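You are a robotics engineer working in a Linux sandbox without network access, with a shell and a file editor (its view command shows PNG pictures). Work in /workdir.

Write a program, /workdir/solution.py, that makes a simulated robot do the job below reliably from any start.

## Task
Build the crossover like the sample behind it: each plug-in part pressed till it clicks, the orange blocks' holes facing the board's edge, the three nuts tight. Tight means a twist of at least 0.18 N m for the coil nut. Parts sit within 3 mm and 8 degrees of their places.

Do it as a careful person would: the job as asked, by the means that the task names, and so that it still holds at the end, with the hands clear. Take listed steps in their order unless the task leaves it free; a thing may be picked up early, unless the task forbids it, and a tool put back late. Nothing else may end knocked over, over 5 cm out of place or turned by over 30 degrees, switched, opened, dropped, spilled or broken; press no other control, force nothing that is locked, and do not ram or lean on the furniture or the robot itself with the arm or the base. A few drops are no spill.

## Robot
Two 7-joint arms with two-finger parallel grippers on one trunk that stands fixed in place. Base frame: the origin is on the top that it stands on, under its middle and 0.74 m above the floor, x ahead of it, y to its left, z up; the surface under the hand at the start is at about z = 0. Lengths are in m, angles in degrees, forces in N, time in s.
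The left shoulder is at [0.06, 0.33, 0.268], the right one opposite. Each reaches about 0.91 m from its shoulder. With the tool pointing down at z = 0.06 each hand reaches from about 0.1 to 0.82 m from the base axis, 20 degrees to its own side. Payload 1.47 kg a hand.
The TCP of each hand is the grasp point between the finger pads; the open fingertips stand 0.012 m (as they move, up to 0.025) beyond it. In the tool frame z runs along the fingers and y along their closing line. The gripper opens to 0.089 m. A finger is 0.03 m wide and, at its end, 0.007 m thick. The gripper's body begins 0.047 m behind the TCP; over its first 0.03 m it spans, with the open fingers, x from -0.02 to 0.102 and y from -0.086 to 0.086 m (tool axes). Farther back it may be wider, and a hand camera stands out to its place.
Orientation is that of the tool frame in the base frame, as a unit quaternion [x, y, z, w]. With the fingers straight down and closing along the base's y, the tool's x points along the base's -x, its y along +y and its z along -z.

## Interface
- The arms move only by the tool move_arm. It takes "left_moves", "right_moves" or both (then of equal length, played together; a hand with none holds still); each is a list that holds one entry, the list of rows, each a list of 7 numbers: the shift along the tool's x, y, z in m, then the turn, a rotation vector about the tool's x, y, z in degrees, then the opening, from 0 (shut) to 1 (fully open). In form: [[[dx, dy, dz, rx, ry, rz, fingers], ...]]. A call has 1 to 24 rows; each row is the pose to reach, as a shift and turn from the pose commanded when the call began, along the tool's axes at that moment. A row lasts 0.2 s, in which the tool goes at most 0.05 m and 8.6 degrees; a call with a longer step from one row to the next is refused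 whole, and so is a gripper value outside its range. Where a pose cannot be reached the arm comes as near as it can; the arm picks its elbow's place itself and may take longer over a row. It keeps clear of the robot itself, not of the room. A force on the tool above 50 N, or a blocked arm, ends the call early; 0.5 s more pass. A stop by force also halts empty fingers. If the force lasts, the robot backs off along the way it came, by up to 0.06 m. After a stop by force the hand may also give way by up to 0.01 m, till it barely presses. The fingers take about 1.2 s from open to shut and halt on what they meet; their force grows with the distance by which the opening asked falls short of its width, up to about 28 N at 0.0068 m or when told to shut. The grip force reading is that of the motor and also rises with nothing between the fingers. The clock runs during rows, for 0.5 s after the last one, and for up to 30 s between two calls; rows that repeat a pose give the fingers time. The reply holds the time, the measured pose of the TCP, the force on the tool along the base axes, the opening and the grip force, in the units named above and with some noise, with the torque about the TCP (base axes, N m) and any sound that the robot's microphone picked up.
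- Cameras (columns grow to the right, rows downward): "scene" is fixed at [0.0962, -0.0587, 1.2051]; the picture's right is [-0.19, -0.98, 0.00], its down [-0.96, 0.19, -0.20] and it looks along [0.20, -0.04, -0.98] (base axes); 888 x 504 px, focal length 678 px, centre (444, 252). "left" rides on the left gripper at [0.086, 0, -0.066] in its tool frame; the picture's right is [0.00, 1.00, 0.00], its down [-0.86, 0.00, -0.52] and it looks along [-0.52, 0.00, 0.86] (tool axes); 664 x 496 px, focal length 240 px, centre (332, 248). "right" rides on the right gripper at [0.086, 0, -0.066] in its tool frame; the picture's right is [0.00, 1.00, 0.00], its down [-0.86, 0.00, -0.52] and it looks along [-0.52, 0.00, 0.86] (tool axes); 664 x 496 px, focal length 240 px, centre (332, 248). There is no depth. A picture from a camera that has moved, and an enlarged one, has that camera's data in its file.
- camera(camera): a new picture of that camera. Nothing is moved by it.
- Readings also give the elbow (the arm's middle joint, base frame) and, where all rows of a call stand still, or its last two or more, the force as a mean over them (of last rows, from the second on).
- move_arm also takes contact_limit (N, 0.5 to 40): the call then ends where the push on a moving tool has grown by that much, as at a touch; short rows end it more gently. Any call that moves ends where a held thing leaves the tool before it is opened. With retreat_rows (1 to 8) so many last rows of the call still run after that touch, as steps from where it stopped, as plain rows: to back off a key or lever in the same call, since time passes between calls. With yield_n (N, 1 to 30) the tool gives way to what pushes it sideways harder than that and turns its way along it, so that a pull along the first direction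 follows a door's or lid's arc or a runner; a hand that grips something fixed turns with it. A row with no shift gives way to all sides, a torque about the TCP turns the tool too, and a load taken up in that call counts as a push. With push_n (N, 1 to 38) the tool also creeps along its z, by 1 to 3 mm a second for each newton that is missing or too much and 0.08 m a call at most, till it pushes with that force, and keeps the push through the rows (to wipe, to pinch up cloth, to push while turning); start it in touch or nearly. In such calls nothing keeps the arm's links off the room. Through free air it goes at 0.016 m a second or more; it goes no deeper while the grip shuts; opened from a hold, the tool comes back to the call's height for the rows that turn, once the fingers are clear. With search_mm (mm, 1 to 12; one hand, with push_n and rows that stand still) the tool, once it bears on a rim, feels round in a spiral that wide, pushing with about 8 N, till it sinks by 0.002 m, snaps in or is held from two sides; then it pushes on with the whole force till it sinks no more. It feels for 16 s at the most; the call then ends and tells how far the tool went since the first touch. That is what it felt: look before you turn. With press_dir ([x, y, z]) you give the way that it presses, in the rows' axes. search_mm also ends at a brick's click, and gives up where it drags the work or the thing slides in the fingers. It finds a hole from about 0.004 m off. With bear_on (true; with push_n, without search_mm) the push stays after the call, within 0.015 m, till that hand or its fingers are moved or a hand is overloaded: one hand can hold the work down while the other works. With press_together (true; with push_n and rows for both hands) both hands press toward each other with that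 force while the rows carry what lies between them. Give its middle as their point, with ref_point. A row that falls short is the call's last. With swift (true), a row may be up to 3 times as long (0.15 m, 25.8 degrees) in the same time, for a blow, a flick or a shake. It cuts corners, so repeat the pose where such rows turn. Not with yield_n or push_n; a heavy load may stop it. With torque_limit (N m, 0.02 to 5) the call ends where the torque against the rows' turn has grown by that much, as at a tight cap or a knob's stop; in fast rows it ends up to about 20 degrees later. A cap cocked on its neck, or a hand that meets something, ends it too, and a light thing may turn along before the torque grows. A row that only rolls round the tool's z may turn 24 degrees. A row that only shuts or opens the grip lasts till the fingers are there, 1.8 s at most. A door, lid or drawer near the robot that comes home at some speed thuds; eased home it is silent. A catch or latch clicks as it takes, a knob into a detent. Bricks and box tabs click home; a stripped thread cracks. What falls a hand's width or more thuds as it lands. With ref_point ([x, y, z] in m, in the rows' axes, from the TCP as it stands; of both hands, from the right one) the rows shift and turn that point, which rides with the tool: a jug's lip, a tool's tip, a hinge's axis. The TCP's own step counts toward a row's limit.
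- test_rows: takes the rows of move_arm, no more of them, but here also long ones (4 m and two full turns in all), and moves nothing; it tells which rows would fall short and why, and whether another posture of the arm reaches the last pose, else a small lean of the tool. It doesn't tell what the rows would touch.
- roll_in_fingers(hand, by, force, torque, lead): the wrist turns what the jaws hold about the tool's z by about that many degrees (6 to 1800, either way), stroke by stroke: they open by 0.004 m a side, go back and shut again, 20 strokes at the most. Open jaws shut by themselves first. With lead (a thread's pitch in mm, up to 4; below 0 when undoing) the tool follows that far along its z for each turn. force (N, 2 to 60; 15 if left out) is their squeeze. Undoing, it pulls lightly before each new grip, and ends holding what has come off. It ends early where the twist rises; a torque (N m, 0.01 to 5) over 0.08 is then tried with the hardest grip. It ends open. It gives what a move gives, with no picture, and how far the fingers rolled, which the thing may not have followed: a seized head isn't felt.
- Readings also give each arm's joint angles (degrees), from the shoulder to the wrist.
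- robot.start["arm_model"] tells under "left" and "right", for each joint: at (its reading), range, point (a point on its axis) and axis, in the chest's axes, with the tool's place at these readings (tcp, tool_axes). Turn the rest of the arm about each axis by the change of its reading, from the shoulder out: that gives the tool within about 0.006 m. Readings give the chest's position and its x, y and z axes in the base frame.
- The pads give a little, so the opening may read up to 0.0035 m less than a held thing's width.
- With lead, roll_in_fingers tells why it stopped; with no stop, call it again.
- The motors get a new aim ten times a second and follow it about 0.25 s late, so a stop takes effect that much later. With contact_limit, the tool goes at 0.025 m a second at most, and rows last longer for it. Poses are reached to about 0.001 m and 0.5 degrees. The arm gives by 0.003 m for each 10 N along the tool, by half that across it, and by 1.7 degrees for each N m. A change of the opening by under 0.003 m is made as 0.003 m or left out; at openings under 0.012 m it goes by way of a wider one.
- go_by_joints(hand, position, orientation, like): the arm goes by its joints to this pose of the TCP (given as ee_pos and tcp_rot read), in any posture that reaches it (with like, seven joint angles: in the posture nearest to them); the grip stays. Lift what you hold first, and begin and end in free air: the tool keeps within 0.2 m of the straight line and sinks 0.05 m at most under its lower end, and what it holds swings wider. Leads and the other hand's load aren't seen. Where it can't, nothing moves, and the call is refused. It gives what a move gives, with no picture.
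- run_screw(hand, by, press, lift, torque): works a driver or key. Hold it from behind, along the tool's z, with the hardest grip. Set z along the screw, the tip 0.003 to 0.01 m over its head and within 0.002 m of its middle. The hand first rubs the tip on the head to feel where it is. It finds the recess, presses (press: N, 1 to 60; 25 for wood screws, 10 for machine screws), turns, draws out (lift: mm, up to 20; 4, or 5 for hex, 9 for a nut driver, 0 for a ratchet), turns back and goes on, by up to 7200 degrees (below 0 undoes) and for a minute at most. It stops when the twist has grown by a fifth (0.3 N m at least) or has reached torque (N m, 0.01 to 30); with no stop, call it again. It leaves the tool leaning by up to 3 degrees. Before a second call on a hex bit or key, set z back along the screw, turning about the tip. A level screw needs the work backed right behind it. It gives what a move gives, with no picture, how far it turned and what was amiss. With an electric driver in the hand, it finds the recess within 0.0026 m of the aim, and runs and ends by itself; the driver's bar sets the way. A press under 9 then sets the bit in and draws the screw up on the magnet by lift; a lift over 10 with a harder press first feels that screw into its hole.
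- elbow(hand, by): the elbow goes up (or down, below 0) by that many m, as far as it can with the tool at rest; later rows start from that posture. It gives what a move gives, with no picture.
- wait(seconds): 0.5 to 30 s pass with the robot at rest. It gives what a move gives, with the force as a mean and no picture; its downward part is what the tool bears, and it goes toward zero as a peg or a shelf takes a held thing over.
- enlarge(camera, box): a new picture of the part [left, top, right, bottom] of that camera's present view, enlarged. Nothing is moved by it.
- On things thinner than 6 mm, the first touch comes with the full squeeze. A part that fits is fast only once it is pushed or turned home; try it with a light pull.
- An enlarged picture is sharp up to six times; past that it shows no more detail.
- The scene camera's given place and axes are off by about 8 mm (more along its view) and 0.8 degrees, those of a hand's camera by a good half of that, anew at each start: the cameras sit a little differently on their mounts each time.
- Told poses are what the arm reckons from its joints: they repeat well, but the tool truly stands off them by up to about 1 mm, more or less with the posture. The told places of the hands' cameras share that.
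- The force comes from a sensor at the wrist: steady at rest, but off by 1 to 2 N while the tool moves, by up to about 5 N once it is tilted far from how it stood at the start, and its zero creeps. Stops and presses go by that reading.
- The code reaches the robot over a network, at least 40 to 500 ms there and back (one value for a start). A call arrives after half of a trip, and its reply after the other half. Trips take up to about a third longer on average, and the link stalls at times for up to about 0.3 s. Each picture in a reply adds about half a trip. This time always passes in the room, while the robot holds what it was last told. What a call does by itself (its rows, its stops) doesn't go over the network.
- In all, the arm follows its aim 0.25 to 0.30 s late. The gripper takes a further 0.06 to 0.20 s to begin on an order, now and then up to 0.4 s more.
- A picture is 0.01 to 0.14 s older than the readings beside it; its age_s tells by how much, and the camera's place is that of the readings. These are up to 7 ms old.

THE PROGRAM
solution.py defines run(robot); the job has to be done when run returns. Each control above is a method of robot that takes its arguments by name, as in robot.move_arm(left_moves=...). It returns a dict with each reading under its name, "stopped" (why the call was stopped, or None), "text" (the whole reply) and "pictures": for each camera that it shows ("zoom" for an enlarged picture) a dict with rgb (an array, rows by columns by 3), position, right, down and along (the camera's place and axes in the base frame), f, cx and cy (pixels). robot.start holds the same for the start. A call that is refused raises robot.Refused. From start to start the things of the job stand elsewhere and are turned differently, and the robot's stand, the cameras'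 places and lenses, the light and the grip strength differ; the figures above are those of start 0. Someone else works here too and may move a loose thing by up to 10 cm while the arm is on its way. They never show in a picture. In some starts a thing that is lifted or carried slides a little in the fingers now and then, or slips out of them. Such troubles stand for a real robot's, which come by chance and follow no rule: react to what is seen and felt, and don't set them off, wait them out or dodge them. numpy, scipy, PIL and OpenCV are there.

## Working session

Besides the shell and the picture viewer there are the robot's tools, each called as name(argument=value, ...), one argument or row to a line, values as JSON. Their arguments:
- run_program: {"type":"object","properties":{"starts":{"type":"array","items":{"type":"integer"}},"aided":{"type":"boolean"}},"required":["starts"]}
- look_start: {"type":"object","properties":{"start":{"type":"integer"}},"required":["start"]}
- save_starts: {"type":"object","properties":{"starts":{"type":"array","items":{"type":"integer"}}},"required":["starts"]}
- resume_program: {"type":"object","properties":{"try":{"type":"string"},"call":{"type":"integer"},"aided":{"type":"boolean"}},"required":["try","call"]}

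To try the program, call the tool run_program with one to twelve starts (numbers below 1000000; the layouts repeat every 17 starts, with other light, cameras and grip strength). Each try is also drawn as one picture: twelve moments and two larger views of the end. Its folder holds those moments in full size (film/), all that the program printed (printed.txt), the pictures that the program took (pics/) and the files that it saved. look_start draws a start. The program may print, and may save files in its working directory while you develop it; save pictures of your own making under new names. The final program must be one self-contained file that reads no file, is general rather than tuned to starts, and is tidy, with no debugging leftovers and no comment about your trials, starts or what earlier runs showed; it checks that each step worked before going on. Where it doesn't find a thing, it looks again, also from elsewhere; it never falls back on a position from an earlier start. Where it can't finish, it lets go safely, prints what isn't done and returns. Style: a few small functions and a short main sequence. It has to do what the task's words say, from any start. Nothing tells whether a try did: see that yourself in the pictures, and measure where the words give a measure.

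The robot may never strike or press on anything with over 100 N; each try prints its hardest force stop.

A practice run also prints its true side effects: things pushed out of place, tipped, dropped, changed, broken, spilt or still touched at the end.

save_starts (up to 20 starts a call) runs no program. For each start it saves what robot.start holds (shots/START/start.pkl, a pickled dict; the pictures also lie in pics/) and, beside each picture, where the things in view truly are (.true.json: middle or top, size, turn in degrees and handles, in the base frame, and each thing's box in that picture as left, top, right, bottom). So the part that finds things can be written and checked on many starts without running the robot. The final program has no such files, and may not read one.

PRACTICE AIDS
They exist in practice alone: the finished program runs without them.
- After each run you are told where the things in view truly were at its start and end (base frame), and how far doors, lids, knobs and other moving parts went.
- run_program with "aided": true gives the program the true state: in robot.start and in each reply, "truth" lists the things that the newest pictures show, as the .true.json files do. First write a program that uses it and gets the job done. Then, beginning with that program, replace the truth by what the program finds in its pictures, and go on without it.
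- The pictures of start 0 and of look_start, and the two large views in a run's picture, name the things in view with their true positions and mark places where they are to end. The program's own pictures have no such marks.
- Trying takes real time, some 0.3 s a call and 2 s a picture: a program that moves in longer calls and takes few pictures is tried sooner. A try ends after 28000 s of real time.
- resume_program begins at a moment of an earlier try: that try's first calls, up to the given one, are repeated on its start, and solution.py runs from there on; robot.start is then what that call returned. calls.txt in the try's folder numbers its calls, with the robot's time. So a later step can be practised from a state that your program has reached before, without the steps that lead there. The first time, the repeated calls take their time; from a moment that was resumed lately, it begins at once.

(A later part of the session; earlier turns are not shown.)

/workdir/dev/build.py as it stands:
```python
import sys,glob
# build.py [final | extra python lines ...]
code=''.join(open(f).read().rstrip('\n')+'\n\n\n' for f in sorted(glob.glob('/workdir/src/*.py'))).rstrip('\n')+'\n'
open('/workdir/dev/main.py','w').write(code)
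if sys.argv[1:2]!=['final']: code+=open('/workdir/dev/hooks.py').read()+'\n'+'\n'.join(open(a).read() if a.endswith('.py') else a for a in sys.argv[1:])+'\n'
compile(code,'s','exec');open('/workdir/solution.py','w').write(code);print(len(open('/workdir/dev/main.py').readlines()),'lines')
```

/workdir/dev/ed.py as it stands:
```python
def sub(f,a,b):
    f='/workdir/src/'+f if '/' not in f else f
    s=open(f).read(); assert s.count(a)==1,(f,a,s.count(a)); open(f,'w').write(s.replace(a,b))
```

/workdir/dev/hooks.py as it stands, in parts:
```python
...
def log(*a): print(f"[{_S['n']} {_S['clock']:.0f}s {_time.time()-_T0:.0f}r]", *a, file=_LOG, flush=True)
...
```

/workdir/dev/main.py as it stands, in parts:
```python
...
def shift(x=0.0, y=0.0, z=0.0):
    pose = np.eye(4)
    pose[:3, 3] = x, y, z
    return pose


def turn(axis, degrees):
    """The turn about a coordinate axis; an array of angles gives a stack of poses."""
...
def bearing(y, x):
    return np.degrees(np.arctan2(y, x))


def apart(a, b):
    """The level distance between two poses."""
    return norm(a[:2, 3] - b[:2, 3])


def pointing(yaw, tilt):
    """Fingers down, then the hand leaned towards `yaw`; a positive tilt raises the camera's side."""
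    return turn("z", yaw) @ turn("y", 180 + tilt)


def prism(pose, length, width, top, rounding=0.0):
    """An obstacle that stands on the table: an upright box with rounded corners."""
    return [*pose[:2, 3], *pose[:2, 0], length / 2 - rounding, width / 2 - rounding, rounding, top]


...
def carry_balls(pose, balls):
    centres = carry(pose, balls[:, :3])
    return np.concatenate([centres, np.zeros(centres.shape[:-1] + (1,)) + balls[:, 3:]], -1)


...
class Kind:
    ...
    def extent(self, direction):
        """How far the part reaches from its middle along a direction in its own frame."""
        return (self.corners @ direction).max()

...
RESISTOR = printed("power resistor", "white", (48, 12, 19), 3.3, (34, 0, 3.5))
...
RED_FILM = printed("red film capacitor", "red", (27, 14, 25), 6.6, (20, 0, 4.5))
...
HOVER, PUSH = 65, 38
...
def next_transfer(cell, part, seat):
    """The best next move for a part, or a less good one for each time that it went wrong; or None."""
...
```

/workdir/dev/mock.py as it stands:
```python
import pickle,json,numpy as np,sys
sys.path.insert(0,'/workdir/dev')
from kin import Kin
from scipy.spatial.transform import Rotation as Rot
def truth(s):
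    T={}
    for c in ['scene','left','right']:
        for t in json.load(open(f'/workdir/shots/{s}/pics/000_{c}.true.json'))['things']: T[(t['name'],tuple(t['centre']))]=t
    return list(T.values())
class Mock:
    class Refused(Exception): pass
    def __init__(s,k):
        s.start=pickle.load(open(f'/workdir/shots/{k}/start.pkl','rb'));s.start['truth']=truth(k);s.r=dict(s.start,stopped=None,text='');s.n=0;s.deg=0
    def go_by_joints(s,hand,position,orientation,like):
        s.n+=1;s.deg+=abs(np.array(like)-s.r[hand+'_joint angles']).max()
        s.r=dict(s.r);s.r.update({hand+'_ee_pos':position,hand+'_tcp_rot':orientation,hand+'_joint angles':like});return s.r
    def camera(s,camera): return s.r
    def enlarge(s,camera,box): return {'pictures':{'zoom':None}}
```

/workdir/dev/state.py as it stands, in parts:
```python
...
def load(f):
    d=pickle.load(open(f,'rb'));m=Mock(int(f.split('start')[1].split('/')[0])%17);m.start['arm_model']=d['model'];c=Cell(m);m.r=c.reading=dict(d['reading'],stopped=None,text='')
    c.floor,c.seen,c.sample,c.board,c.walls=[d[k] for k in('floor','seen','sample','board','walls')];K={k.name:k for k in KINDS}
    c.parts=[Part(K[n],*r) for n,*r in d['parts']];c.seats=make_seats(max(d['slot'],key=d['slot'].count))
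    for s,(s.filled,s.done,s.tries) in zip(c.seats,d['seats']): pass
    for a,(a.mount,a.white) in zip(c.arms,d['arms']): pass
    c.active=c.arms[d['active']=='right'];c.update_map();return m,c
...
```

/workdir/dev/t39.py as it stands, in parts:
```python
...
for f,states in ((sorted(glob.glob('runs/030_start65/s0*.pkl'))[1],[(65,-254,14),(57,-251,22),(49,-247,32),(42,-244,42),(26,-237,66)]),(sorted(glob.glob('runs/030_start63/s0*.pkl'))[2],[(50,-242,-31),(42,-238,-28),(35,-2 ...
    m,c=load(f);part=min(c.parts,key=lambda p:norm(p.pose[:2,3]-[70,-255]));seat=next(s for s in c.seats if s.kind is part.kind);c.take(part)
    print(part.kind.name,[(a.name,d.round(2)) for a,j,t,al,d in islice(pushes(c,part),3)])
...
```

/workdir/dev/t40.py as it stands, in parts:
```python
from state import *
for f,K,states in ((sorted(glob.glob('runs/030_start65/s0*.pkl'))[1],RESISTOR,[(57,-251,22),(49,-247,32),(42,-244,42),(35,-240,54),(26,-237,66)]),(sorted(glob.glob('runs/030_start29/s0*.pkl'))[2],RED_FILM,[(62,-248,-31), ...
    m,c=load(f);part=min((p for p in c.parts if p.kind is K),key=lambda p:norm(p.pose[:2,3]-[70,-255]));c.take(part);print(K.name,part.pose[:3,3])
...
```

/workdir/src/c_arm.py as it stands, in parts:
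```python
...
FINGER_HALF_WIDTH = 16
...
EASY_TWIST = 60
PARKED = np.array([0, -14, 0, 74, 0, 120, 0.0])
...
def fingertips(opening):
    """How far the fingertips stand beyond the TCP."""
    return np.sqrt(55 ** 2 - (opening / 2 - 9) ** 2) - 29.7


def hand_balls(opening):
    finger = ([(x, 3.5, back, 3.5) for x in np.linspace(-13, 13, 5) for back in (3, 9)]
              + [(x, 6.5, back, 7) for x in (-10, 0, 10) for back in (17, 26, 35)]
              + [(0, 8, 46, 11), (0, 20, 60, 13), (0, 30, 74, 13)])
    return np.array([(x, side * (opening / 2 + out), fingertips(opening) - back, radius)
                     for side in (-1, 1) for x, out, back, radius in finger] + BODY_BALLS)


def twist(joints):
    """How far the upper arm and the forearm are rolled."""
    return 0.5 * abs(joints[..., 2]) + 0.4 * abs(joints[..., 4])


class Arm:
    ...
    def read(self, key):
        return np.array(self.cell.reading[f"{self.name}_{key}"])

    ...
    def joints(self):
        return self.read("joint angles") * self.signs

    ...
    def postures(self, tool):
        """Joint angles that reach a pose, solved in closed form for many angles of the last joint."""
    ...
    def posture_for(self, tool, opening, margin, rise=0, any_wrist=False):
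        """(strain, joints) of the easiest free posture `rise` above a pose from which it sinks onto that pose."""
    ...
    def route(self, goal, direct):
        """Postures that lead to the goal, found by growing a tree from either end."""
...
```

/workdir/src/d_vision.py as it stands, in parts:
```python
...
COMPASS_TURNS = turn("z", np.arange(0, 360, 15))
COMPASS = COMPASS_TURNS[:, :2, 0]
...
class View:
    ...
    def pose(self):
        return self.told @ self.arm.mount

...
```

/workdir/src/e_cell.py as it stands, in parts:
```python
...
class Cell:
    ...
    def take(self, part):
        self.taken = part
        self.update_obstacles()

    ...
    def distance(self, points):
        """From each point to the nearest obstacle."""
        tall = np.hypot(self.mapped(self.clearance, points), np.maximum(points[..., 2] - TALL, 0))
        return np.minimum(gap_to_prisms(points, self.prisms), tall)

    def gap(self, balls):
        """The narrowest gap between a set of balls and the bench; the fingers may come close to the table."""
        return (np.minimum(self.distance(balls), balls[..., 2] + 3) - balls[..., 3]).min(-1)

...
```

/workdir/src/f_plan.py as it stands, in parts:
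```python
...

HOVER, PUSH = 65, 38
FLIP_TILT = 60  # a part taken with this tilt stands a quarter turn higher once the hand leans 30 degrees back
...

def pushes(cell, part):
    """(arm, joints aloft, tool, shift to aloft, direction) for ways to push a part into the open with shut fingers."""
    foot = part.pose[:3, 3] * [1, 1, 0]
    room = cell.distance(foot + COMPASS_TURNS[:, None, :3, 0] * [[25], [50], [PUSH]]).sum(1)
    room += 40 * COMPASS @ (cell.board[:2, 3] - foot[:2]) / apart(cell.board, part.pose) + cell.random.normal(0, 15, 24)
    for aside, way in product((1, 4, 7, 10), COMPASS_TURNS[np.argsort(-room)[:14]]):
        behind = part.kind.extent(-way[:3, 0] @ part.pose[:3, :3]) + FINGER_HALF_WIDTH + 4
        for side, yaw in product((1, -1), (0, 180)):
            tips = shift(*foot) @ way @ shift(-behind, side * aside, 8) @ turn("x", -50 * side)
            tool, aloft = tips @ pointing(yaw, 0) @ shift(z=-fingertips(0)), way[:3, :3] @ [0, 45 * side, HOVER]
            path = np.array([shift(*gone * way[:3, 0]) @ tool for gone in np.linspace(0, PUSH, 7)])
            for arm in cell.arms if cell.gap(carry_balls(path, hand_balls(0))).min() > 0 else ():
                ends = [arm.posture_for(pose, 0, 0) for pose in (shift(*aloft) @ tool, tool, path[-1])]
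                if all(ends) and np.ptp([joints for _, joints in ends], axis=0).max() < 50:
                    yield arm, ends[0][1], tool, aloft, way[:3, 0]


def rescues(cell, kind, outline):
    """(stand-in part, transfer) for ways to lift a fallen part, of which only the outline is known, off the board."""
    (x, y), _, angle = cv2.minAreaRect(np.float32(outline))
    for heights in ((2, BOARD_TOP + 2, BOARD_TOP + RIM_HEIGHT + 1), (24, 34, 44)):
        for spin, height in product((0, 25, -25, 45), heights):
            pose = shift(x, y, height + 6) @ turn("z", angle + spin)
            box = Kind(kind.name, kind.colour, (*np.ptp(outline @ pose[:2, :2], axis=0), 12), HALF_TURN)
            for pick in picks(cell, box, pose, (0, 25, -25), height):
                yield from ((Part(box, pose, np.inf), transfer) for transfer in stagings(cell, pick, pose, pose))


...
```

```bash
cd /workdir; cat dev/state.py dev/plantest.py; cd dev; python -c "
from ed import sub
sub('c_arm.py','prism(shift(-15), 180, 64, 190)','prism(shift(-15), 180, 64, 120)')"; cd ..; python dev/build.py; ls runs/030_start65 | head -30; ls runs/030_start65/film
```

```text
import sys,time,pickle,glob;sys.path.insert(0,'/workdir/dev')
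from mock import *
exec(open('/workdir/dev/main.py').read());np.set_printoptions(precision=1,suppress=True,linewidth=200)
def load(f):
    d=pickle.load(open(f,'rb'));m=Mock(int(f.split('start')[1].split('/')[0])%17);m.start['arm_model']=d['model'];c=Cell(m);m.r=c.reading=dict(d['reading'],stopped=None,text='')
    c.floor,c.seen,c.sample,c.board,c.walls=[d[k] for k in('floor','seen','sample','board','walls')];K={k.name:k for k in KINDS}
    c.parts=[Part(K[n],*r) for n,*r in d['parts']];c.seats=make_seats(max(d['slot'],key=d['slot'].count))
    for s,(s.filled,s.done,s.tries) in zip(c.seats,d['seats']): pass
    for a,(a.mount,a.white) in zip(c.arms,d['arms']): pass
    c.active=c.arms[d['active']=='right'];c.update_map();return m,c
def mapimg(c,balls=None,S=2):
    a=np.zeros((*c.seen.shape,3),np.uint8);a[c.seen]=(60,60,120);a[c.floor]=(170,170,170);a[c.clearance==0]//=2;a[c.clearance==0,2]=255
    a[gap_to_prisms(c.grid,c.prisms)==0]=(0,150,0)
    a=cv2.resize(a,None,fx=S,fy=S,interpolation=cv2.INTER_NEAREST)
    for b in [] if balls is None else balls: cv2.circle(a,tuple(np.int32((Plan.cells(b[:2])/COARSE+.5)*S)),int(b[3]/6*S),(255,0,0),1)
    return cv2.flip(cv2.transpose(a),-1)
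if __name__=='__main__':
    ims=[]
    for f in sys.argv[1:]:
        m,c=load(f);ims.append(mapimg(c))
    cv2.imwrite('view/a.png',np.vstack(ims))
import sys,time;sys.path.insert(0,'/workdir/dev')
from mock import *
exec(open('/workdir/dev/main.py').read());np.set_printoptions(precision=0,suppress=True,linewidth=200)
def world(k):
    m=Mock(k);c=Cell(m)
    for a in c.arms:
        t=a.frames(PARKED)[7];m.go_by_joints(a.name,t[:3,3]/1e3,Rot.from_matrix(t[:3,:3]).as_quat(),PARKED*a.signs)
    c.reading=m.r;c.active=c.arms[1]
    for t in truth(k):
        p=np.array(t['centre'])*1e3;s=np.array(t['size'])*1e3
        if 'board' in t['name']: c.board=shift(*p[:2],BOARD_TOP)@turn('z',t['yaw']);continue
        kind=min(KINDS,key=lambda K:norm(np.sort(K.size)-np.sort(s)))
        if 'sample' in t['name']: continue
        c.parts.append(Part(kind,kind.resting(*p[:2],turn('z',t['yaw'])@turn('x',t['tilt']))))
    x=max(c.board[0,3]+190,430);near=[p.pose[0,3]+30 for p in c.parts if abs(p.pose[1,3]-c.board[1,3])<180];x=max([x]+near)
    c.sample=shift(x+25,c.board[1,3])@turn('z',-90);c.seats=make_seats(LINK_SLOTS[0])
    c.seen[:]=True;c.floor[:]=(c.grid[...,0]<560)|(abs(c.grid[...,1]-c.board[1,3])<600);c.floor&=(c.grid[...,0]>-100)&(c.grid[...,0]<760)
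    c.update_map();return m,c
def settle(m,c,a,q):
    t=a.frames(q)[7];c.reading=m.go_by_joints(a.name,t[:3,3]/1e3,Rot.from_matrix(t[:3,:3]).as_quat(),q*a.signs)
if __name__=='__main__':
  for k in map(int,sys.argv[1:] or range(17)):
    m,c=world(k);out=[];T=0;n=0;fl=0;tmax=0
    for seat in sorted(c.seats,key=lambda s:2 if s.kind is NUT else s.kind in COILS):
        ps=[p for p in c.parts if p.kind is seat.kind]
        if not ps: ps=[Part(seat.kind,seat.kind.resting(*next(open_spots(c,np.zeros(3),np.array([400,-300,0])))[:2],np.eye(4)))];c.parts+=ps
        p=ps[0];c.taken=p;c.update_obstacles();p0=p.pose[:2,3].copy()
        try:
            for i in range(6):
                t=time.time();tr=next_transfer(c,p,seat);tmax=max(tmax,time.time()-t);T+=time.time()-t;n+=1;fl+=tr is not None and int(twist(tr.pick.joints)>60)+int(twist(tr.joints)>60)
                if tr is None:
                    t=time.time();d=next(pushes(c,p),None);out.append(('DRAG',seat.kind.name[:9],p.pose[:2,3].copy(),'%.1fs'%(time.time()-t),d and (d[0].name,d[1],d[2][:3,3],100*d[4])))
                    if d is None: raise Trouble()
                    p.pose=shift(*PUSH*d[4])@p.pose;continue
                p.pose=tr.target;c.active=tr.pick.arm
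                if tr.seat: break
            else: out.append(('LOOP',seat.kind.name,p0))
        except Trouble as e: out.append((seat.kind.name[:10],p0,i,'seat',(c.board@seat.pose)[:2,3]))
        c.parts.remove(p);c.taken=None;seat.filled=True;c.update_obstacles()
    print(k,'n',n,'flipped',fl,'t %.0f max %.1f'%(T,tmax),*out,flush=True)
1552 lines
calls.txt
film
film.png
log.txt
pics
printed.txt
s0069.pkl
s0074.pkl
s0096.pkl
s0111.pkl
s0122.pkl
s0135.pkl
s0145.pkl
s0157.pkl
s0170.pkl
s0183.pkl
s0194.pkl
s0207.pkl
solution.py
00_0s.png
01_17s.png
02_44s.png
03_66s.png
04_89s.png
05_114s.png
06_138s.png
07_173s.png
08_205s.png
09_242s.png
10_300s.png
11_336s.png
```

```bash
cd /workdir; sed -i 's/part=min(c.parts,key=lambda p:norm(p.pose\[:2,3\]-\[70,-255\]))/part=min((p for p in c.parts if p.kind in (RESISTOR,RED_FILM)),key=lambda p:norm(p.pose[:2,3]-[70,-255]))/; s/030_start63\/s0\*.pkl.))\[2\]/030_start29\/s0*.pkl'"'"'))[0]/' dev/t39.py; sed -i "s/030_start29\/s0\*.pkl'))\[2\]/030_start29\/s0*.pkl'))[0]/" dev/t40.py; timeout 500 python dev/t39.py; timeout 500 python dev/t40.py
```

```text
power resistor [('right', array([ 1. , -0.3,  0. ])), ('right', array([ 1. , -0.3,  0. ])), ('left', array([-1. ,  0.3,  0. ]))]
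65 -254 14 none
57 -251 22 none
49 -247 32 none
42 -244 42 none
26 -237 66 none
red film capacitor [('left', array([-1. ,  0.3,  0. ])), ('right', array([-1. ,  0.3,  0. ])), ('right', array([-1. ,  0.3,  0. ]))]
50 -242 -31 none
42 -238 -28 right flipFalse lean 152 tilt 60 q[-125.   85.  -83.  151.   38.  105.  108.] route 10,X
35 -234 -31 right flipFalse lean 149 tilt 60 q[-127.   86.  -83.  151.   38.  106.  108.] route 18,X
35 -236 -20 right flipFalse lean 160 tilt 60 q[-117.   89.  -83.  152.   39.  106.  105.] route 5,X
28 -232 -15 right flipFalse lean 165 tilt 60 q[-114.   69.  -84.  155.   31.   93.  117.] route 7,X
power resistor [  78.3 -257.6    6. ]
57 -251 22 30: gap-20@[  39. -258.  149.] | 45: gap-7@[  76. -243.  154.] | 60: gap-4@[  85. -261.   33.] | -30: gap-8@[ 103. -268.   62.]
49 -247 32 30: gap-17@[  33. -257.  149.] | 45: gap-4@[  59. -260.   24.] | 60: gap-0@[  65. -257.   28.] | -30: gap-7@[  65. -261.   29.]
42 -244 42 30: gap-15@[  28. -257.  149.] | 45: gap1@[  55. -255.   24.] | 60: l84/79- r65/68- | -30: gap-2@[  51. -259.   19.]
35 -240 54 30: gap-12@[  24. -256.  149.] | 45: l135/87- r79/91+ | 60: l121/131- r60/62- | -30: l85/71- r50/32-
26 -237 66 30: gap-9@[  18. -255.  149.] | 45: l140/152- r80/79- | 60: l112/124- r57/52- | -30: l114/94- r44/32-
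red film capacitor [  59.6 -247.     7. ]
62 -248 -31 30: gap-25@[  46. -275.  149.] | 45: gap-5@[  66. -241.  154.] | 60: gap-2@[  78. -261.   28.] | -30: gap-7@[  80. -265.   30.]
50 -242 -31 30: gap-25@[  34. -269.  149.] | 45: gap-4@[  63. -261.   24.] | 60: gap1@[  66. -255.   28.] | -30: gap-5@[  68. -259.   30.]
42 -238 -28 30: gap-23@[  27. -265.  149.] | 45: gap0@[  56. -256.   24.] | 60: l110/126- r59/63- | -30: gap-4@[  54. -261.   19.]
35 -234 -31 30: gap-14@[  19. -261.  149.] | 45: l135/139- r79/88- | 60: l112/126- r59/63- | -30: gap0@[  45. -258.   19.]
35 -236 -20 30: gap-21@[  24. -265.  149.] | 45: l140/157- r79/75- | 60: l110/125- r55/58- | -30: gap0@[  50. -257.   19.]
```

View /workdir/runs/030_start65/film/05_114s.png

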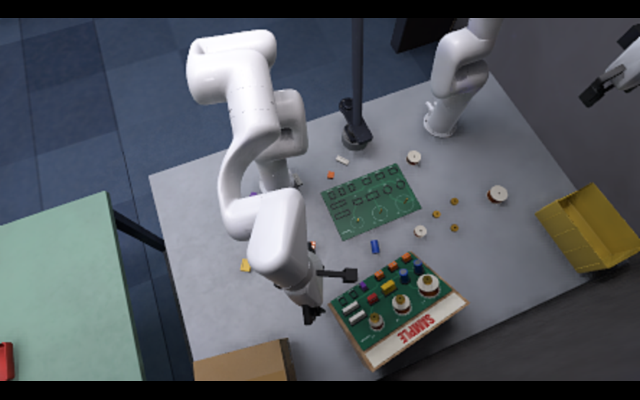

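```bash
cd /workdir; cat > dev/t41.py <<'E'
from state import *
from t39f import tr
import t39f
for f,K in ((sorted(glob.glob('runs/030_start65/s0*.pkl'))[1],RESISTOR),(sorted(glob.glob('runs/030_start29/s0*.pkl'))[0],RED_FILM)):
    m,c=load(f);part=min((p for p in c.parts if p.kind is K),key=lambda p:norm(p.pose[:2,3]-[70,-255]));c.take(part);print(K.name,part.pose[:3,3])
    seat=next(s for s in c.seats if s.kind is K)
    foot=part.pose[:3,3]*[1,1,0];PUSH=70;p0=part.pose.copy()
    for ang in (-30,-15,0,15,30,45):
        way=turn('z',ang);out=[]
        for lean,aside,side,yaw in product((40,50,60),(1,4,7,10),(1,-1),(0,180)):
            behind = part.kind.extent(-way[:3, 0] @ p0[:3, :3]) + FINGER_HALF_WIDTH + 4
            tips = shift(*foot) @ way @ shift(-behind, side * aside, 8) @ turn("x", -lean * side)
            tool, aloft = tips @ pointing(yaw, 0) @ shift(z=-fingertips(0)), way[:3, :3] @ [0, 45 * side, HOVER]
            path = np.array([shift(*gone * way[:3, 0]) @ tool for gone in np.linspace(0, PUSH, 7)])
            g=c.gap(carry_balls(path, hand_balls(0))).min()
            for arm in c.arms if g>0 else ():
                ends = [arm.posture_for(pose, 0, 0) for pose in (shift(*aloft) @ tool, tool, path[-1])]
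                if all(ends) and np.ptp([joints for _, joints in ends], axis=0).max() < 50:
                    out.append(f"l{lean}a{aside}s{side}y{yaw}{arm.name[0]}tw{twist(ends[0][1]):.0f}")
        part.pose=shift(*PUSH*way[:3,0])@p0
        print(ang,out[:8],tr(m,c,part,seat));part.pose=p0
E
cat > dev/t39f.py <<'E'
from state import *
def tr(m,c,part,seat):
    c.take(part);t0=time.time();r=next_transfer(c,part,seat)
    if r is None: return 'none'
    t=part.pose@r.pick.hold;a=r.pick.arm;m.r=c.reading=dict(c.reading,**{f'{x.name}_joint angles':(PARKED*x.signs).tolist() for x in c.arms})
    try: n=len(a.route(r.pick.joints,True))
    except Trouble: n='X'
    m.r=c.reading=dict(c.reading,**{f'{a.name}_joint angles':(r.pick.joints*a.signs).tolist()});c.holding=r.pick
    try: n2=len(a.route(r.joints,True))
    except Trouble: n2='X'
    c.holding=None
    return f"{a.name} flip{r.pick.flip} lean {bearing(-t[1,2],-t[0,2]):.0f} tilt {np.degrees(np.arccos(-t[2,2])):.0f} q{r.pick.joints.round()} route {n},{n2}"
E
timeout 550 python dev/t41.py
```

```text
power resistor [  78.3 -257.6    6. ]
-30 ['l50a4s1y0ltw46', 'l50a4s1y0rtw7', 'l50a4s1y180ltw46', 'l50a4s1y180rtw7', 'l50a7s1y0ltw46', 'l50a7s1y0rtw11', 'l50a7s1y180ltw46', 'l50a7s1y180rtw11'] right flipFalse lean 7 tilt 60 q[ 105.  -42.  -98.  148.  -22.   92. -144.] route 1,4
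-15 ['l40a7s1y0ltw80', 'l50a1s1y0rtw27', 'l50a1s1y180rtw27'] right flipFalse lean 7 tilt 60 q[ 105.  -44.  -96.  151.  -21.   91. -141.] route 1,4
0 [] left flipFalse lean 7 tilt 30 q[-66.  37.  -7.  90. -29.  63. -63.] route 1,3
15 [] right flipFalse lean 97 tilt 40 q[ 14. -50.  69. 165.  22.  78. 129.] route 1,1
30 [] right flipFalse lean 7 tilt 40 q[  67.  -26.  -42.  163.    0.   73. -153.] route 1,1
45 [] left flipFalse lean 7 tilt 30 q[-65.  28.  -8. 105. -31.  58. -60.] route 1,1
red film capacitor [  59.6 -247.     7. ]
-30 ['l40a4s1y0ltw82', 'l50a7s1y0ltw56', 'l50a7s1y180ltw56', 'l50a10s1y0ltw55', 'l50a10s1y180ltw55', 'l60a4s1y0ltw53', 'l60a4s1y0rtw6', 'l60a4s1y180ltw53'] none
-15 ['l40a1s1y0ltw80', 'l40a1s1y180ltw88', 'l40a4s1y0ltw81', 'l40a4s1y180ltw87', 'l40a7s1y0ltw81', 'l40a7s1y180ltw86', 'l40a10s1y0ltw82', 'l40a10s1y180ltw86'] right flipTrue lean 54 tilt 60 q[138.  32. -82. 151.  17.  89. 153.] route 1,5
0 [] right flipTrue lean 54 tilt 60 q[135.  33. -79. 147.  19.  91. 153.] route 1,6
15 [] right flipFalse lean 54 tilt 40 q[ 127.  -56.  -76.  158.  -35.   93. -138.] route 1,1
30 [] right flipTrue lean 54 tilt 60 q[133.  34. -74. 142.  22.  94. 156.] route 1,4
45 [] right flipTrue lean 54 tilt 60 q[133.  32. -72. 141.  23.  95. 159.] route 1,5
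```

```bash
cd /workdir; cat > /tmp/e.py <<'E'
import sys;sys.path.insert(0,'/workdir/dev')
import os;os.chdir('/workdir/dev')
from ed import sub
s=open('/workdir/src/f_plan.py').read()
a=s.index('def pushes');b=s.index('def rescues')
new='''def pushes(cell, part):
    """(arm, joints aloft, tool, shift to aloft, direction) for ways to push a part into the open with shut fingers."""
    foot = part.pose[:3, 3] * [1, 1, 0]
    room = cell.distance(foot + COMPASS_TURNS[:, None, :3, 0] * np.linspace(0, PUSH, 4)[:, None])
    inward = (BENCH_MIDDLE - foot[:2]) / norm(BENCH_MIDDLE - foot[:2])
    merit = np.minimum(room[:, -1], 80) + 100 * COMPASS @ inward + cell.random.normal(0, 8, len(COMPASS))
    ways = [COMPASS_TURNS[i] for i in np.argsort(-merit) if room[i, 1:].min() >= min(room[i, 0], 25) and room[i, -1] > 22]
    for most_twist, way, aside, side, yaw in product((EASY_TWIST, np.inf), ways, (1, 4, 7), (1, -1), (0, 180)):
        behind = part.kind.extent(-way[:3, 0] @ part.pose[:3, :3]) + FINGER_HALF_WIDTH + 4
        tips = shift(*foot) @ way @ shift(-behind, side * aside, 8) @ turn("x", -50 * side)
        tool, aloft = tips @ pointing(yaw, 0) @ shift(z=-fingertips(0)), way[:3, :3] @ [0, 45 * side, HOVER]
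        path = np.array([shift(*gone * way[:3, 0]) @ tool for gone in np.linspace(0, PUSH, 7)])
        if cell.gap(carry_balls(path, hand_balls(0))).min() <= 0:
            continue
        for arm in sorted(cell.arms, key=lambda arm: norm(arm.shoulder - foot)):
            ends = [arm.posture_for(pose, 0, 0) for pose in (shift(*aloft) @ tool, tool, path[-1])]
            if all(ends) and twist(ends[0][1]) < most_twist and np.ptp([end[1] for end in ends], axis=0).max() < 50:
                yield arm, ends[0][1], tool, aloft, way[:3, 0]


'''
s=s[:a]+new+s[b:]
s=s.replace('HOVER, PUSH = 65, 38','HOVER, PUSH = 65, 80\nBENCH_MIDDLE = np.array([350, 0])')
open('/workdir/src/f_plan.py','w').write(s)
E
python /tmp/e.py; python dev/build.py; cat > dev/t42.py <<'E'
from state import *
from t39f import tr
for f,K in ((sorted(glob.glob('runs/030_start65/s0*.pkl'))[1],RESISTOR),(sorted(glob.glob('runs/030_start29/s0*.pkl'))[0],RED_FILM)):
    m,c=load(f);part=min((p for p in c.parts if p.kind is K),key=lambda p:norm(p.pose[:2,3]-[70,-255]));c.take(part);print(K.name,part.pose[:3,3])
    p0=part.pose.copy()
    for i in range(5):
        part.pose=shift(*np.random.normal(0,.7,2))@p0
        t=time.time();r=next(pushes(c,part),None)
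        print(r and (r[0].name,r[1].round(),r[2][:3,3],bearing(r[4][1],r[4][0])),'%.1f'%(time.time()-t))
E
python dev/t42.py
```

```text
1556 lines
power resistor [  78.3 -257.6    6. ]
('right', array([ 33.,  -2.,  23., 152.,  -3.,  80.,  87.]), array([ 127.9, -260.6,   23.8]), np.float64(150.0)) 0.8
('right', array([ 36.,  -3.,  20., 152.,  -3.,  80.,  87.]), array([ 127.5, -262.1,   23.8]), np.float64(150.0)) 0.9
('right', array([ 32.,  -2.,  23., 152.,  -3.,  80.,  87.]), array([ 128.4, -260.2,   23.8]), np.float64(150.0)) 0.7
('right', array([ 32.,  -2.,  24., 152.,  -3.,  80.,  87.]), array([ 127.8, -260.3,   23.8]), np.float64(150.0)) 0.7
('right', array([ 45.,  -2.,  38., 152.,   7.,  80., -87.]), array([  39.7, -227.3,   23.8]), np.float64(-14.999999999999996)) 0.3
red film capacitor [  59.6 -247.     7. ]
('right', array([ 40.,  -2.,  21., 152.,   2.,  80.,  90.]), array([ 100.9, -243.8,   23.8]), np.float64(150.0)) 1.5
('right', array([ 40.,  -2.,  21., 152.,   2.,  80.,  90.]), array([ 100.8, -243.9,   23.8]), np.float64(150.0)) 2.2
('right', array([ 41.,  -2.,  21., 152.,   2.,  80.,  90.]), array([ 100.6, -244.1,   23.8]), np.float64(150.0)) 2.2
('right', array([ 45.,  -2.,  16., 152.,   1.,  80.,  90.]), array([ 101.9, -245.3,   23.8]), np.float64(150.0)) 2.0
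('right', array([ 46.,  -3.,  15., 152.,   1.,  80.,  90.]), array([ 101.3, -246.4,   23.8]), np.float64(150.0)) 2.0
```

```bash
cd /workdir; cat > dev/t43.py <<'E'
from state import *
for f,K in ((sorted(glob.glob('runs/030_start65/s0*.pkl'))[1],RESISTOR),(sorted(glob.glob('runs/030_start29/s0*.pkl'))[0],RED_FILM)):
    m,c=load(f);part=min((p for p in c.parts if p.kind is K),key=lambda p:norm(p.pose[:2,3]-[70,-255]));c.take(part);print(K.name,part.pose[:3,3])
    foot=part.pose[:3,3]*[1,1,0];p0=part.pose.copy();arm=c.arms[1]
    for ang in (-22.5,-15,-7.5):
        way=turn('z',ang)
        for lean,aside in product((40,45,50),(1,4)):
            side=1;yaw=0
            behind = part.kind.extent(-way[:3, 0] @ p0[:3, :3]) + FINGER_HALF_WIDTH + 4
            tips = shift(*foot) @ way @ shift(-behind, side * aside, 8) @ turn("x", -lean * side)
            tool, aloft = tips @ pointing(yaw, 0) @ shift(z=-fingertips(0)), way[:3, :3] @ [0, 45 * side, HOVER]
            path = np.array([shift(*gone * way[:3, 0]) @ tool for gone in np.linspace(0, PUSH, 7)])
            B=carry_balls(path, hand_balls(0)).reshape(-1,4);d=np.minimum(c.distance(B),B[:,2]+3)-B[:,3]
            o=[]
            for pose in (shift(*aloft) @ tool, tool, path[-1]):
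                Q=arm.postures(pose);Q=Q[(Q[:,5]>8)&(twist(Q)<60)]
                o.append('%d:%.0f'%(len(Q),arm.room(Q,0,PARKED).max()) if len(Q) else '0')
            print(ang,lean,aside,'gap %.1f'%d.min(),B[d.argmin()],o)
E
python dev/t43.py
```

```text
power resistor [  78.3 -257.6    6. ]
-22.5 40 1 gap 0.7 [  86.2 -260.6   12.5    3.5] ['21:46', '1:8', '0']
-22.5 40 4 gap 3.7 [  87.3 -257.8   12.5    3.5] ['21:44', '3:8', '0']
-22.5 45 1 gap 1.1 [  86.3 -260.2   12.6    3.5] ['30:37', '25:7', '23:2']
-22.5 45 4 gap 4.1 [  87.5 -257.5   12.6    3.5] ['30:35', '24:7', '24:5']
-22.5 50 1 gap 1.5 [  86.5 -259.9   12.6    3.5] ['32:28', '24:7', '22:2']
-22.5 50 4 gap 4.5 [  87.6 -257.1   12.6    3.5] ['31:26', '24:7', '22:5']
-15 40 1 gap 1.4 [  79.2 -257.6   12.5    3.5] ['20:28', '1:8', '0']
-15 40 4 gap 4.4 [  80.  -254.7   12.5    3.5] ['20:28', '2:8', '0']
-15 45 1 gap 1.8 [  79.4 -257.2   12.6    3.5] ['27:25', '24:7', '24:4']
-15 45 4 gap 4.8 [  80.1 -254.3   12.6    3.5] ['28:25', '24:7', '23:7']
-15 50 1 gap 2.2 [  79.5 -256.8   12.6    3.5] ['32:24', '23:7', '21:5']
-15 50 4 gap 5.1 [ 106.9 -166.7   40.2   21. ] ['31:24', '23:6', '20:7']
-7.5 40 1 gap 1.0 [  72.6 -256.6   12.5    3.5] ['19:8', '0', '0']
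-7.5 40 4 gap 3.9 [  73.  -253.6   12.5    3.5] ['19:6', '0', '0']
-7.5 45 1 gap 1.4 [  72.6 -256.2   12.6    3.5] ['26:0', '24:5', '23:7']
-7.5 45 4 gap 4.3 [  73.  -253.2   12.6    3.5] ['27:-1', '24:7', '22:7']
-7.5 50 1 gap 1.8 [  72.7 -255.8   12.6    3.5] ['31:-5', '22:5', '21:6']
-7.5 50 4 gap 4.6 [ 108.1 -165.5   40.2   21. ] ['32:-6', '22:6', '19:5']
red film capacitor [  59.6 -247.     7. ]
-22.5 40 1 gap 3.2 [  88.4 -258.7   12.5    3.5] ['20:41', '6:8', '0']
-22.5 40 4 gap 6.2 [  89.5 -255.9   12.5    3.5] ['20:40', '8:8', '0']
-22.5 45 1 gap 3.6 [  88.5 -258.3   12.6    3.5] ['30:33', '24:7', '24:4']
-22.5 45 4 gap 6.6 [  89.7 -255.6   12.6    3.5] ['30:30', '23:7', '23:7']
-22.5 50 1 gap 4.0 [  88.7 -258.    12.6    3.5] ['31:24', '25:7', '22:4']
-22.5 50 4 gap 6.7 [  41.7 -230.4    7.2    3.5] ['31:22', '25:7', '22:7']
-15 40 1 gap 6.8 [  81.8 -252.7   12.5    3.5] ['19:15', '7:8', '0']
-15 40 4 gap 7.5 [  38.7 -232.5    8.     3.5] ['18:14', '9:8', '1:8']
-15 45 1 gap 7.1 [  37.9 -235.5    7.6    3.5] ['29:12', '24:7', '23:7']
-15 45 4 gap 7.1 [  38.7 -232.6    7.6    3.5] ['30:12', '23:7', '23:7']
-15 50 1 gap 6.7 [  37.9 -235.5    7.2    3.5] ['31:12', '24:2', '20:7']
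-15 50 4 gap 6.7 [  38.7 -232.6    7.2    3.5] ['31:12', '24:0', '22:7']
-7.5 40 1 gap 7.5 [  36.  -238.3    8.     3.5] ['18:-7', '6:8', '1:8']
-7.5 40 4 gap 7.5 [  36.3 -235.3    8.     3.5] ['18:-8', '10:8', '3:8']
-7.5 45 1 gap 7.1 [  36.  -238.3    7.6    3.5] ['28:-14', '23:7', '22:7']
-7.5 45 4 gap 7.1 [  36.3 -235.3    7.6    3.5] ['28:-15', '24:7', '23:7']
-7.5 50 1 gap 6.7 [  35.9 -238.3    7.2    3.5] ['32:-18', '23:2', '20:7']
-7.5 50 4 gap 6.7 [  36.3 -235.4    7.2    3.5] ['31:-19', '23:0', '20:7']
```

```bash
cd /workdir/dev; python - <<'E'
from ed import sub
sub('f_plan.py','room[i, 1:].min() >= min(room[i, 0], 25) and room[i, -1] > 22]','room[i].min() > min(room[i, 0] - 4, 25) and room[i, -1] > 22]')
sub('f_plan.py','turn("x", -50 * side)','turn("x", -46 * side)')
E
cd ..; python dev/build.py; python dev/t42.py
```

```text
1556 lines
power resistor [  78.3 -257.6    6. ]
('right', array([ 64.,  -6.,  19., 153.,   8.,  78., -87.]), array([  41.3, -222.1,   25.1]), np.float64(-14.999999999999996)) 1.1
('left', array([-32.,  27., -47., 126., -78.,  14.,  33.]), array([ 125.6, -261.4,   25.1]), np.float64(150.0)) 1.5
('right', array([ 65.,  -6.,  19., 153.,   8.,  78., -87.]), array([  41.3, -222.8,   25.1]), np.float64(-14.999999999999996)) 1.1
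('left', array([-32.,  27., -47., 126., -78.,  15.,  33.]), array([ 127.4, -261.1,   25.1]), np.float64(150.0)) 1.7
('right', array([ 65.,  -6.,  19., 153.,   7.,  78., -87.]), array([  42. , -221.8,   25.1]), np.float64(-14.999999999999996)) 0.7
red film capacitor [  59.6 -247.     7. ]
('right', array([ 55.,  -7.,   6., 154.,   1.,  78.,  90.]), array([ 102.9, -243.5,   25.1]), np.float64(150.0)) 1.9
('right', array([ 56.,  -6.,  16., 154.,  -1.,  78.,  87.]), array([ 100.3, -238.6,   25.1]), np.float64(165.0)) 2.0
('right', array([ 56.,  -7.,  16., 154.,  -1.,  78.,  87.]), array([  99.6, -239.2,   25.1]), np.float64(165.0)) 2.0
('right', array([ 56.,  -6.,  17., 154.,  -1.,  78.,  87.]), array([ 100.1, -238.2,   25.1]), np.float64(165.0)) 2.2
('right', array([ 56.,  -7.,  17., 154.,  -0.,  78.,  87.]), array([  98.9, -239.3,   25.1]), np.float64(165.0)) 2.0
```

```bash
cd /workdir; cat > dev/t43.py <<'E'
from state import *
for f,K in ((sorted(glob.glob('runs/030_start65/s0*.pkl'))[1],RESISTOR),(sorted(glob.glob('runs/030_start29/s0*.pkl'))[0],RED_FILM)):
    m,c=load(f);part=min((p for p in c.parts if p.kind is K),key=lambda p:norm(p.pose[:2,3]-[70,-255]));c.take(part);print(K.name,part.pose[:3,3])
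    foot=part.pose[:3,3]*[1,1,0];p0=part.pose.copy();arm=c.arms[1]
    for ang in (-15,):
        way=turn('z',ang)
        for lean,aside,yaw in product((46,),(1,4,7),(0,180)):
            side=1
            behind = part.kind.extent(-way[:3, 0] @ p0[:3, :3]) + FINGER_HALF_WIDTH + 4
            tips = shift(*foot) @ way @ shift(-behind, side * aside, 8) @ turn("x", -lean * side)
            tool, aloft = tips @ pointing(yaw, 0) @ shift(z=-fingertips(0)), way[:3, :3] @ [0, 45 * side, HOVER]
            path = np.array([shift(*gone * way[:3, 0]) @ tool for gone in np.linspace(0, PUSH, 7)])
            ends = [arm.posture_for(pose, 0, 0) for pose in (shift(*aloft) @ tool, tool, path[-1])]
            print(aside,yaw,c.gap(carry_balls(path,hand_balls(0))).min().round(1),[e and e[1].round() for e in ends])
E
python dev/t43.py
```

```text
power resistor [  78.3 -257.6    6. ]
1 0 1.9 [array([ 66.,  -7.,  18., 154.,   8.,  78., -87.]), array([114.,   1., -28., 164.,   9.,  61., -87.]), array([130.,   1., -63., 164.,  -6.,  61., -93.])]
1 180 1.9 [array([ 66.,  -7.,  18., 154.,   8.,  78.,  93.]), array([114.,   1., -28., 164.,   9.,  61.,  93.]), array([130.,   1., -63., 164.,  -6.,  61.,  87.])]
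4 0 4.9 [array([ 65.,  -6.,  19., 154.,   8.,  78., -87.]), array([103.,   1., -17., 163.,   9.,  62., -87.]), array([108.,   1., -40., 164.,  -6.,  61., -93.])]
4 180 4.9 [array([ 65.,  -6.,  19., 154.,   8.,  78.,  93.]), array([103.,   1., -17., 163.,   9.,  62.,  93.]), array([108.,   1., -40., 164.,  -6.,  61.,  87.])]
7 0 7.1 [array([ 64.,  -6.,  20., 153.,   8.,  78., -87.]), array([ 97.,   2., -12., 163.,   9.,  62., -87.]), array([ 96.,   1., -29., 163.,  -6.,  62., -93.])]
7 180 7.1 [array([ 64.,  -6.,  20., 153.,   8.,  78.,  93.]), array([ 97.,   2., -12., 163.,   9.,  62.,  93.]), array([ 96.,   1., -29., 163.,  -6.,  62.,  87.])]
red film capacitor [  59.6 -247.     7. ]
1 0 7.1 [array([ 88.,  -5.,  -2., 153.,   8.,  78., -84.]), array([ 40.,   3.,  48., 162.,   9.,  61., -84.]), array([ 11.,   2.,  58., 163.,  -6.,  62., -90.])]
1 180 7.1 [array([ 88.,  -5.,  -2., 153.,   8.,  78.,  96.]), array([ 40.,   3.,  48., 162.,   9.,  61.,  96.]), array([ 11.,   2.,  58., 163.,  -6.,  62.,  90.])]
4 0 7.1 [array([ 89.,  -5.,  -3., 152.,   8.,  78., -84.]), array([ 45.,   3.,  42., 162.,   9.,  61., -84.]), array([ 21.,   2.,  48., 163.,  -6.,  62., -90.])]
4 180 7.1 [array([ 89.,  -5.,  -3., 152.,   8.,  78.,  96.]), array([ 45.,   3.,  42., 162.,   9.,  61.,  96.]), array([ 21.,   2.,  48., 163.,  -6.,  62.,  90.])]
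7 0 7.1 [array([ 90.,  -4.,  -4., 152.,   8.,  78., -84.]), array([ 50.,   3.,  38., 161.,   8.,  62., -84.]), array([ 29.,   2.,  40., 162.,  -6.,  62., -90.])]
7 180 7.1 [array([ 90.,  -4.,  -4., 152.,   8.,  78.,  96.]), array([ 50.,   3.,  38., 161.,   8.,  62.,  96.]), array([ 29.,   2.,  40., 162.,  -6.,  62.,  90.])]
```

```bash
cd /workdir/dev; python - <<'E'
from ed import sub
sub('f_plan.py','np.ptp([end[1] for end in ends], axis=0).max() < 50','np.ptp([end[1][3:] for end in ends], axis=0).max() < 50')
E
cd ..; python dev/build.py; python dev/t42.py
cat > dev/exp_push.py <<'E'
import os as _os
_start=int(_os.getcwd().split('start')[-1].split('_')[0])
_as=assemble
def assemble(cell):
    K=RED_FILM if _start%17==12 else RESISTOR
    cell.seats=[s for s in cell.seats if s.kind is K][:1]
    others=[p.pose.copy() for p in cell.parts if p.kind is K and norm(p.pose[:2,3]-[70,-255])>60]
    _ofp=find_part
    def _fpart(c,kind):
        osw=sweep
        def sw(*a):
            osw(*a); c.parts=[p for p in c.parts if not(p.kind is K and any(apart(p.pose,o)<20 for o in others))]; log('SWEEP',a[1])
        c.parts=[p for p in c.parts if not(p.kind is K and any(apart(p.pose,o)<20 for o in others))]
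        globals()['sweep']=sw
        try: return _ofp(c,kind)
        finally: globals()['sweep']=osw
    globals()['find_part']=_fpart
    _as(cell)
E
python dev/build.py dev/exp_push.py; python -c "print([(s,s%17) for s in (12,29,46,63,80,97,14,31,48,65,82,99)])"
```

```text
1556 lines
power resistor [  78.3 -257.6    6. ]
('right', array([ 66.,  -7.,  18., 155.,   8.,  78., -87.]), array([  37.8, -228.6,   25.1]), np.float64(-14.999999999999996)) 0.7
('right', array([ 67.,  -7.,  17., 154.,   8.,  78., -87.]), array([  39.8, -227.2,   25.1]), np.float64(-14.999999999999996)) 0.9
('right', array([ 67.,  -7.,  17., 154.,   8.,  78., -87.]), array([  39.3, -228.3,   25.1]), np.float64(-14.999999999999996)) 0.6
('right', array([ 66.,  -7.,  18., 154.,   8.,  78., -87.]), array([  38.6, -227.4,   25.1]), np.float64(-14.999999999999996)) 0.9
('right', array([ 67.,  -7.,  17., 154.,   8.,  78., -87.]), array([  40.1, -227.3,   25.1]), np.float64(-14.999999999999996)) 0.9
red film capacitor [  59.6 -247.     7. ]
('right', array([ 89.,  -5.,  -3., 153.,   8.,  78., -84.]), array([  29.5, -219.2,   25.1]), np.float64(-14.999999999999996)) 1.9
('right', array([ 89.,  -5.,  -3., 153.,   8.,  78., -84.]), array([  29.4, -220.9,   25.1]), np.float64(-14.999999999999996)) 2.0
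('right', array([ 87.,  -5.,  -2., 153.,   8.,  78., -84.]), array([  28.4, -220.1,   25.1]), np.float64(-14.999999999999996)) 2.0
('right', array([ 86.,  -5.,  -0., 153.,   8.,  78., -84.]), array([  27.5, -218.6,   25.1]), np.float64(-14.999999999999996)) 2.2
('right', array([ 88.,  -5.,  -2., 153.,   8.,  78., -84.]), array([  28.6, -219.1,   25.1]), np.float64(-14.999999999999996)) 2.0
1556 lines
[(12, 12), (29, 12), (46, 12), (63, 12), (80, 12), (97, 12), (14, 14), (31, 14), (48, 14), (65, 14), (82, 14), (99, 14)]
```

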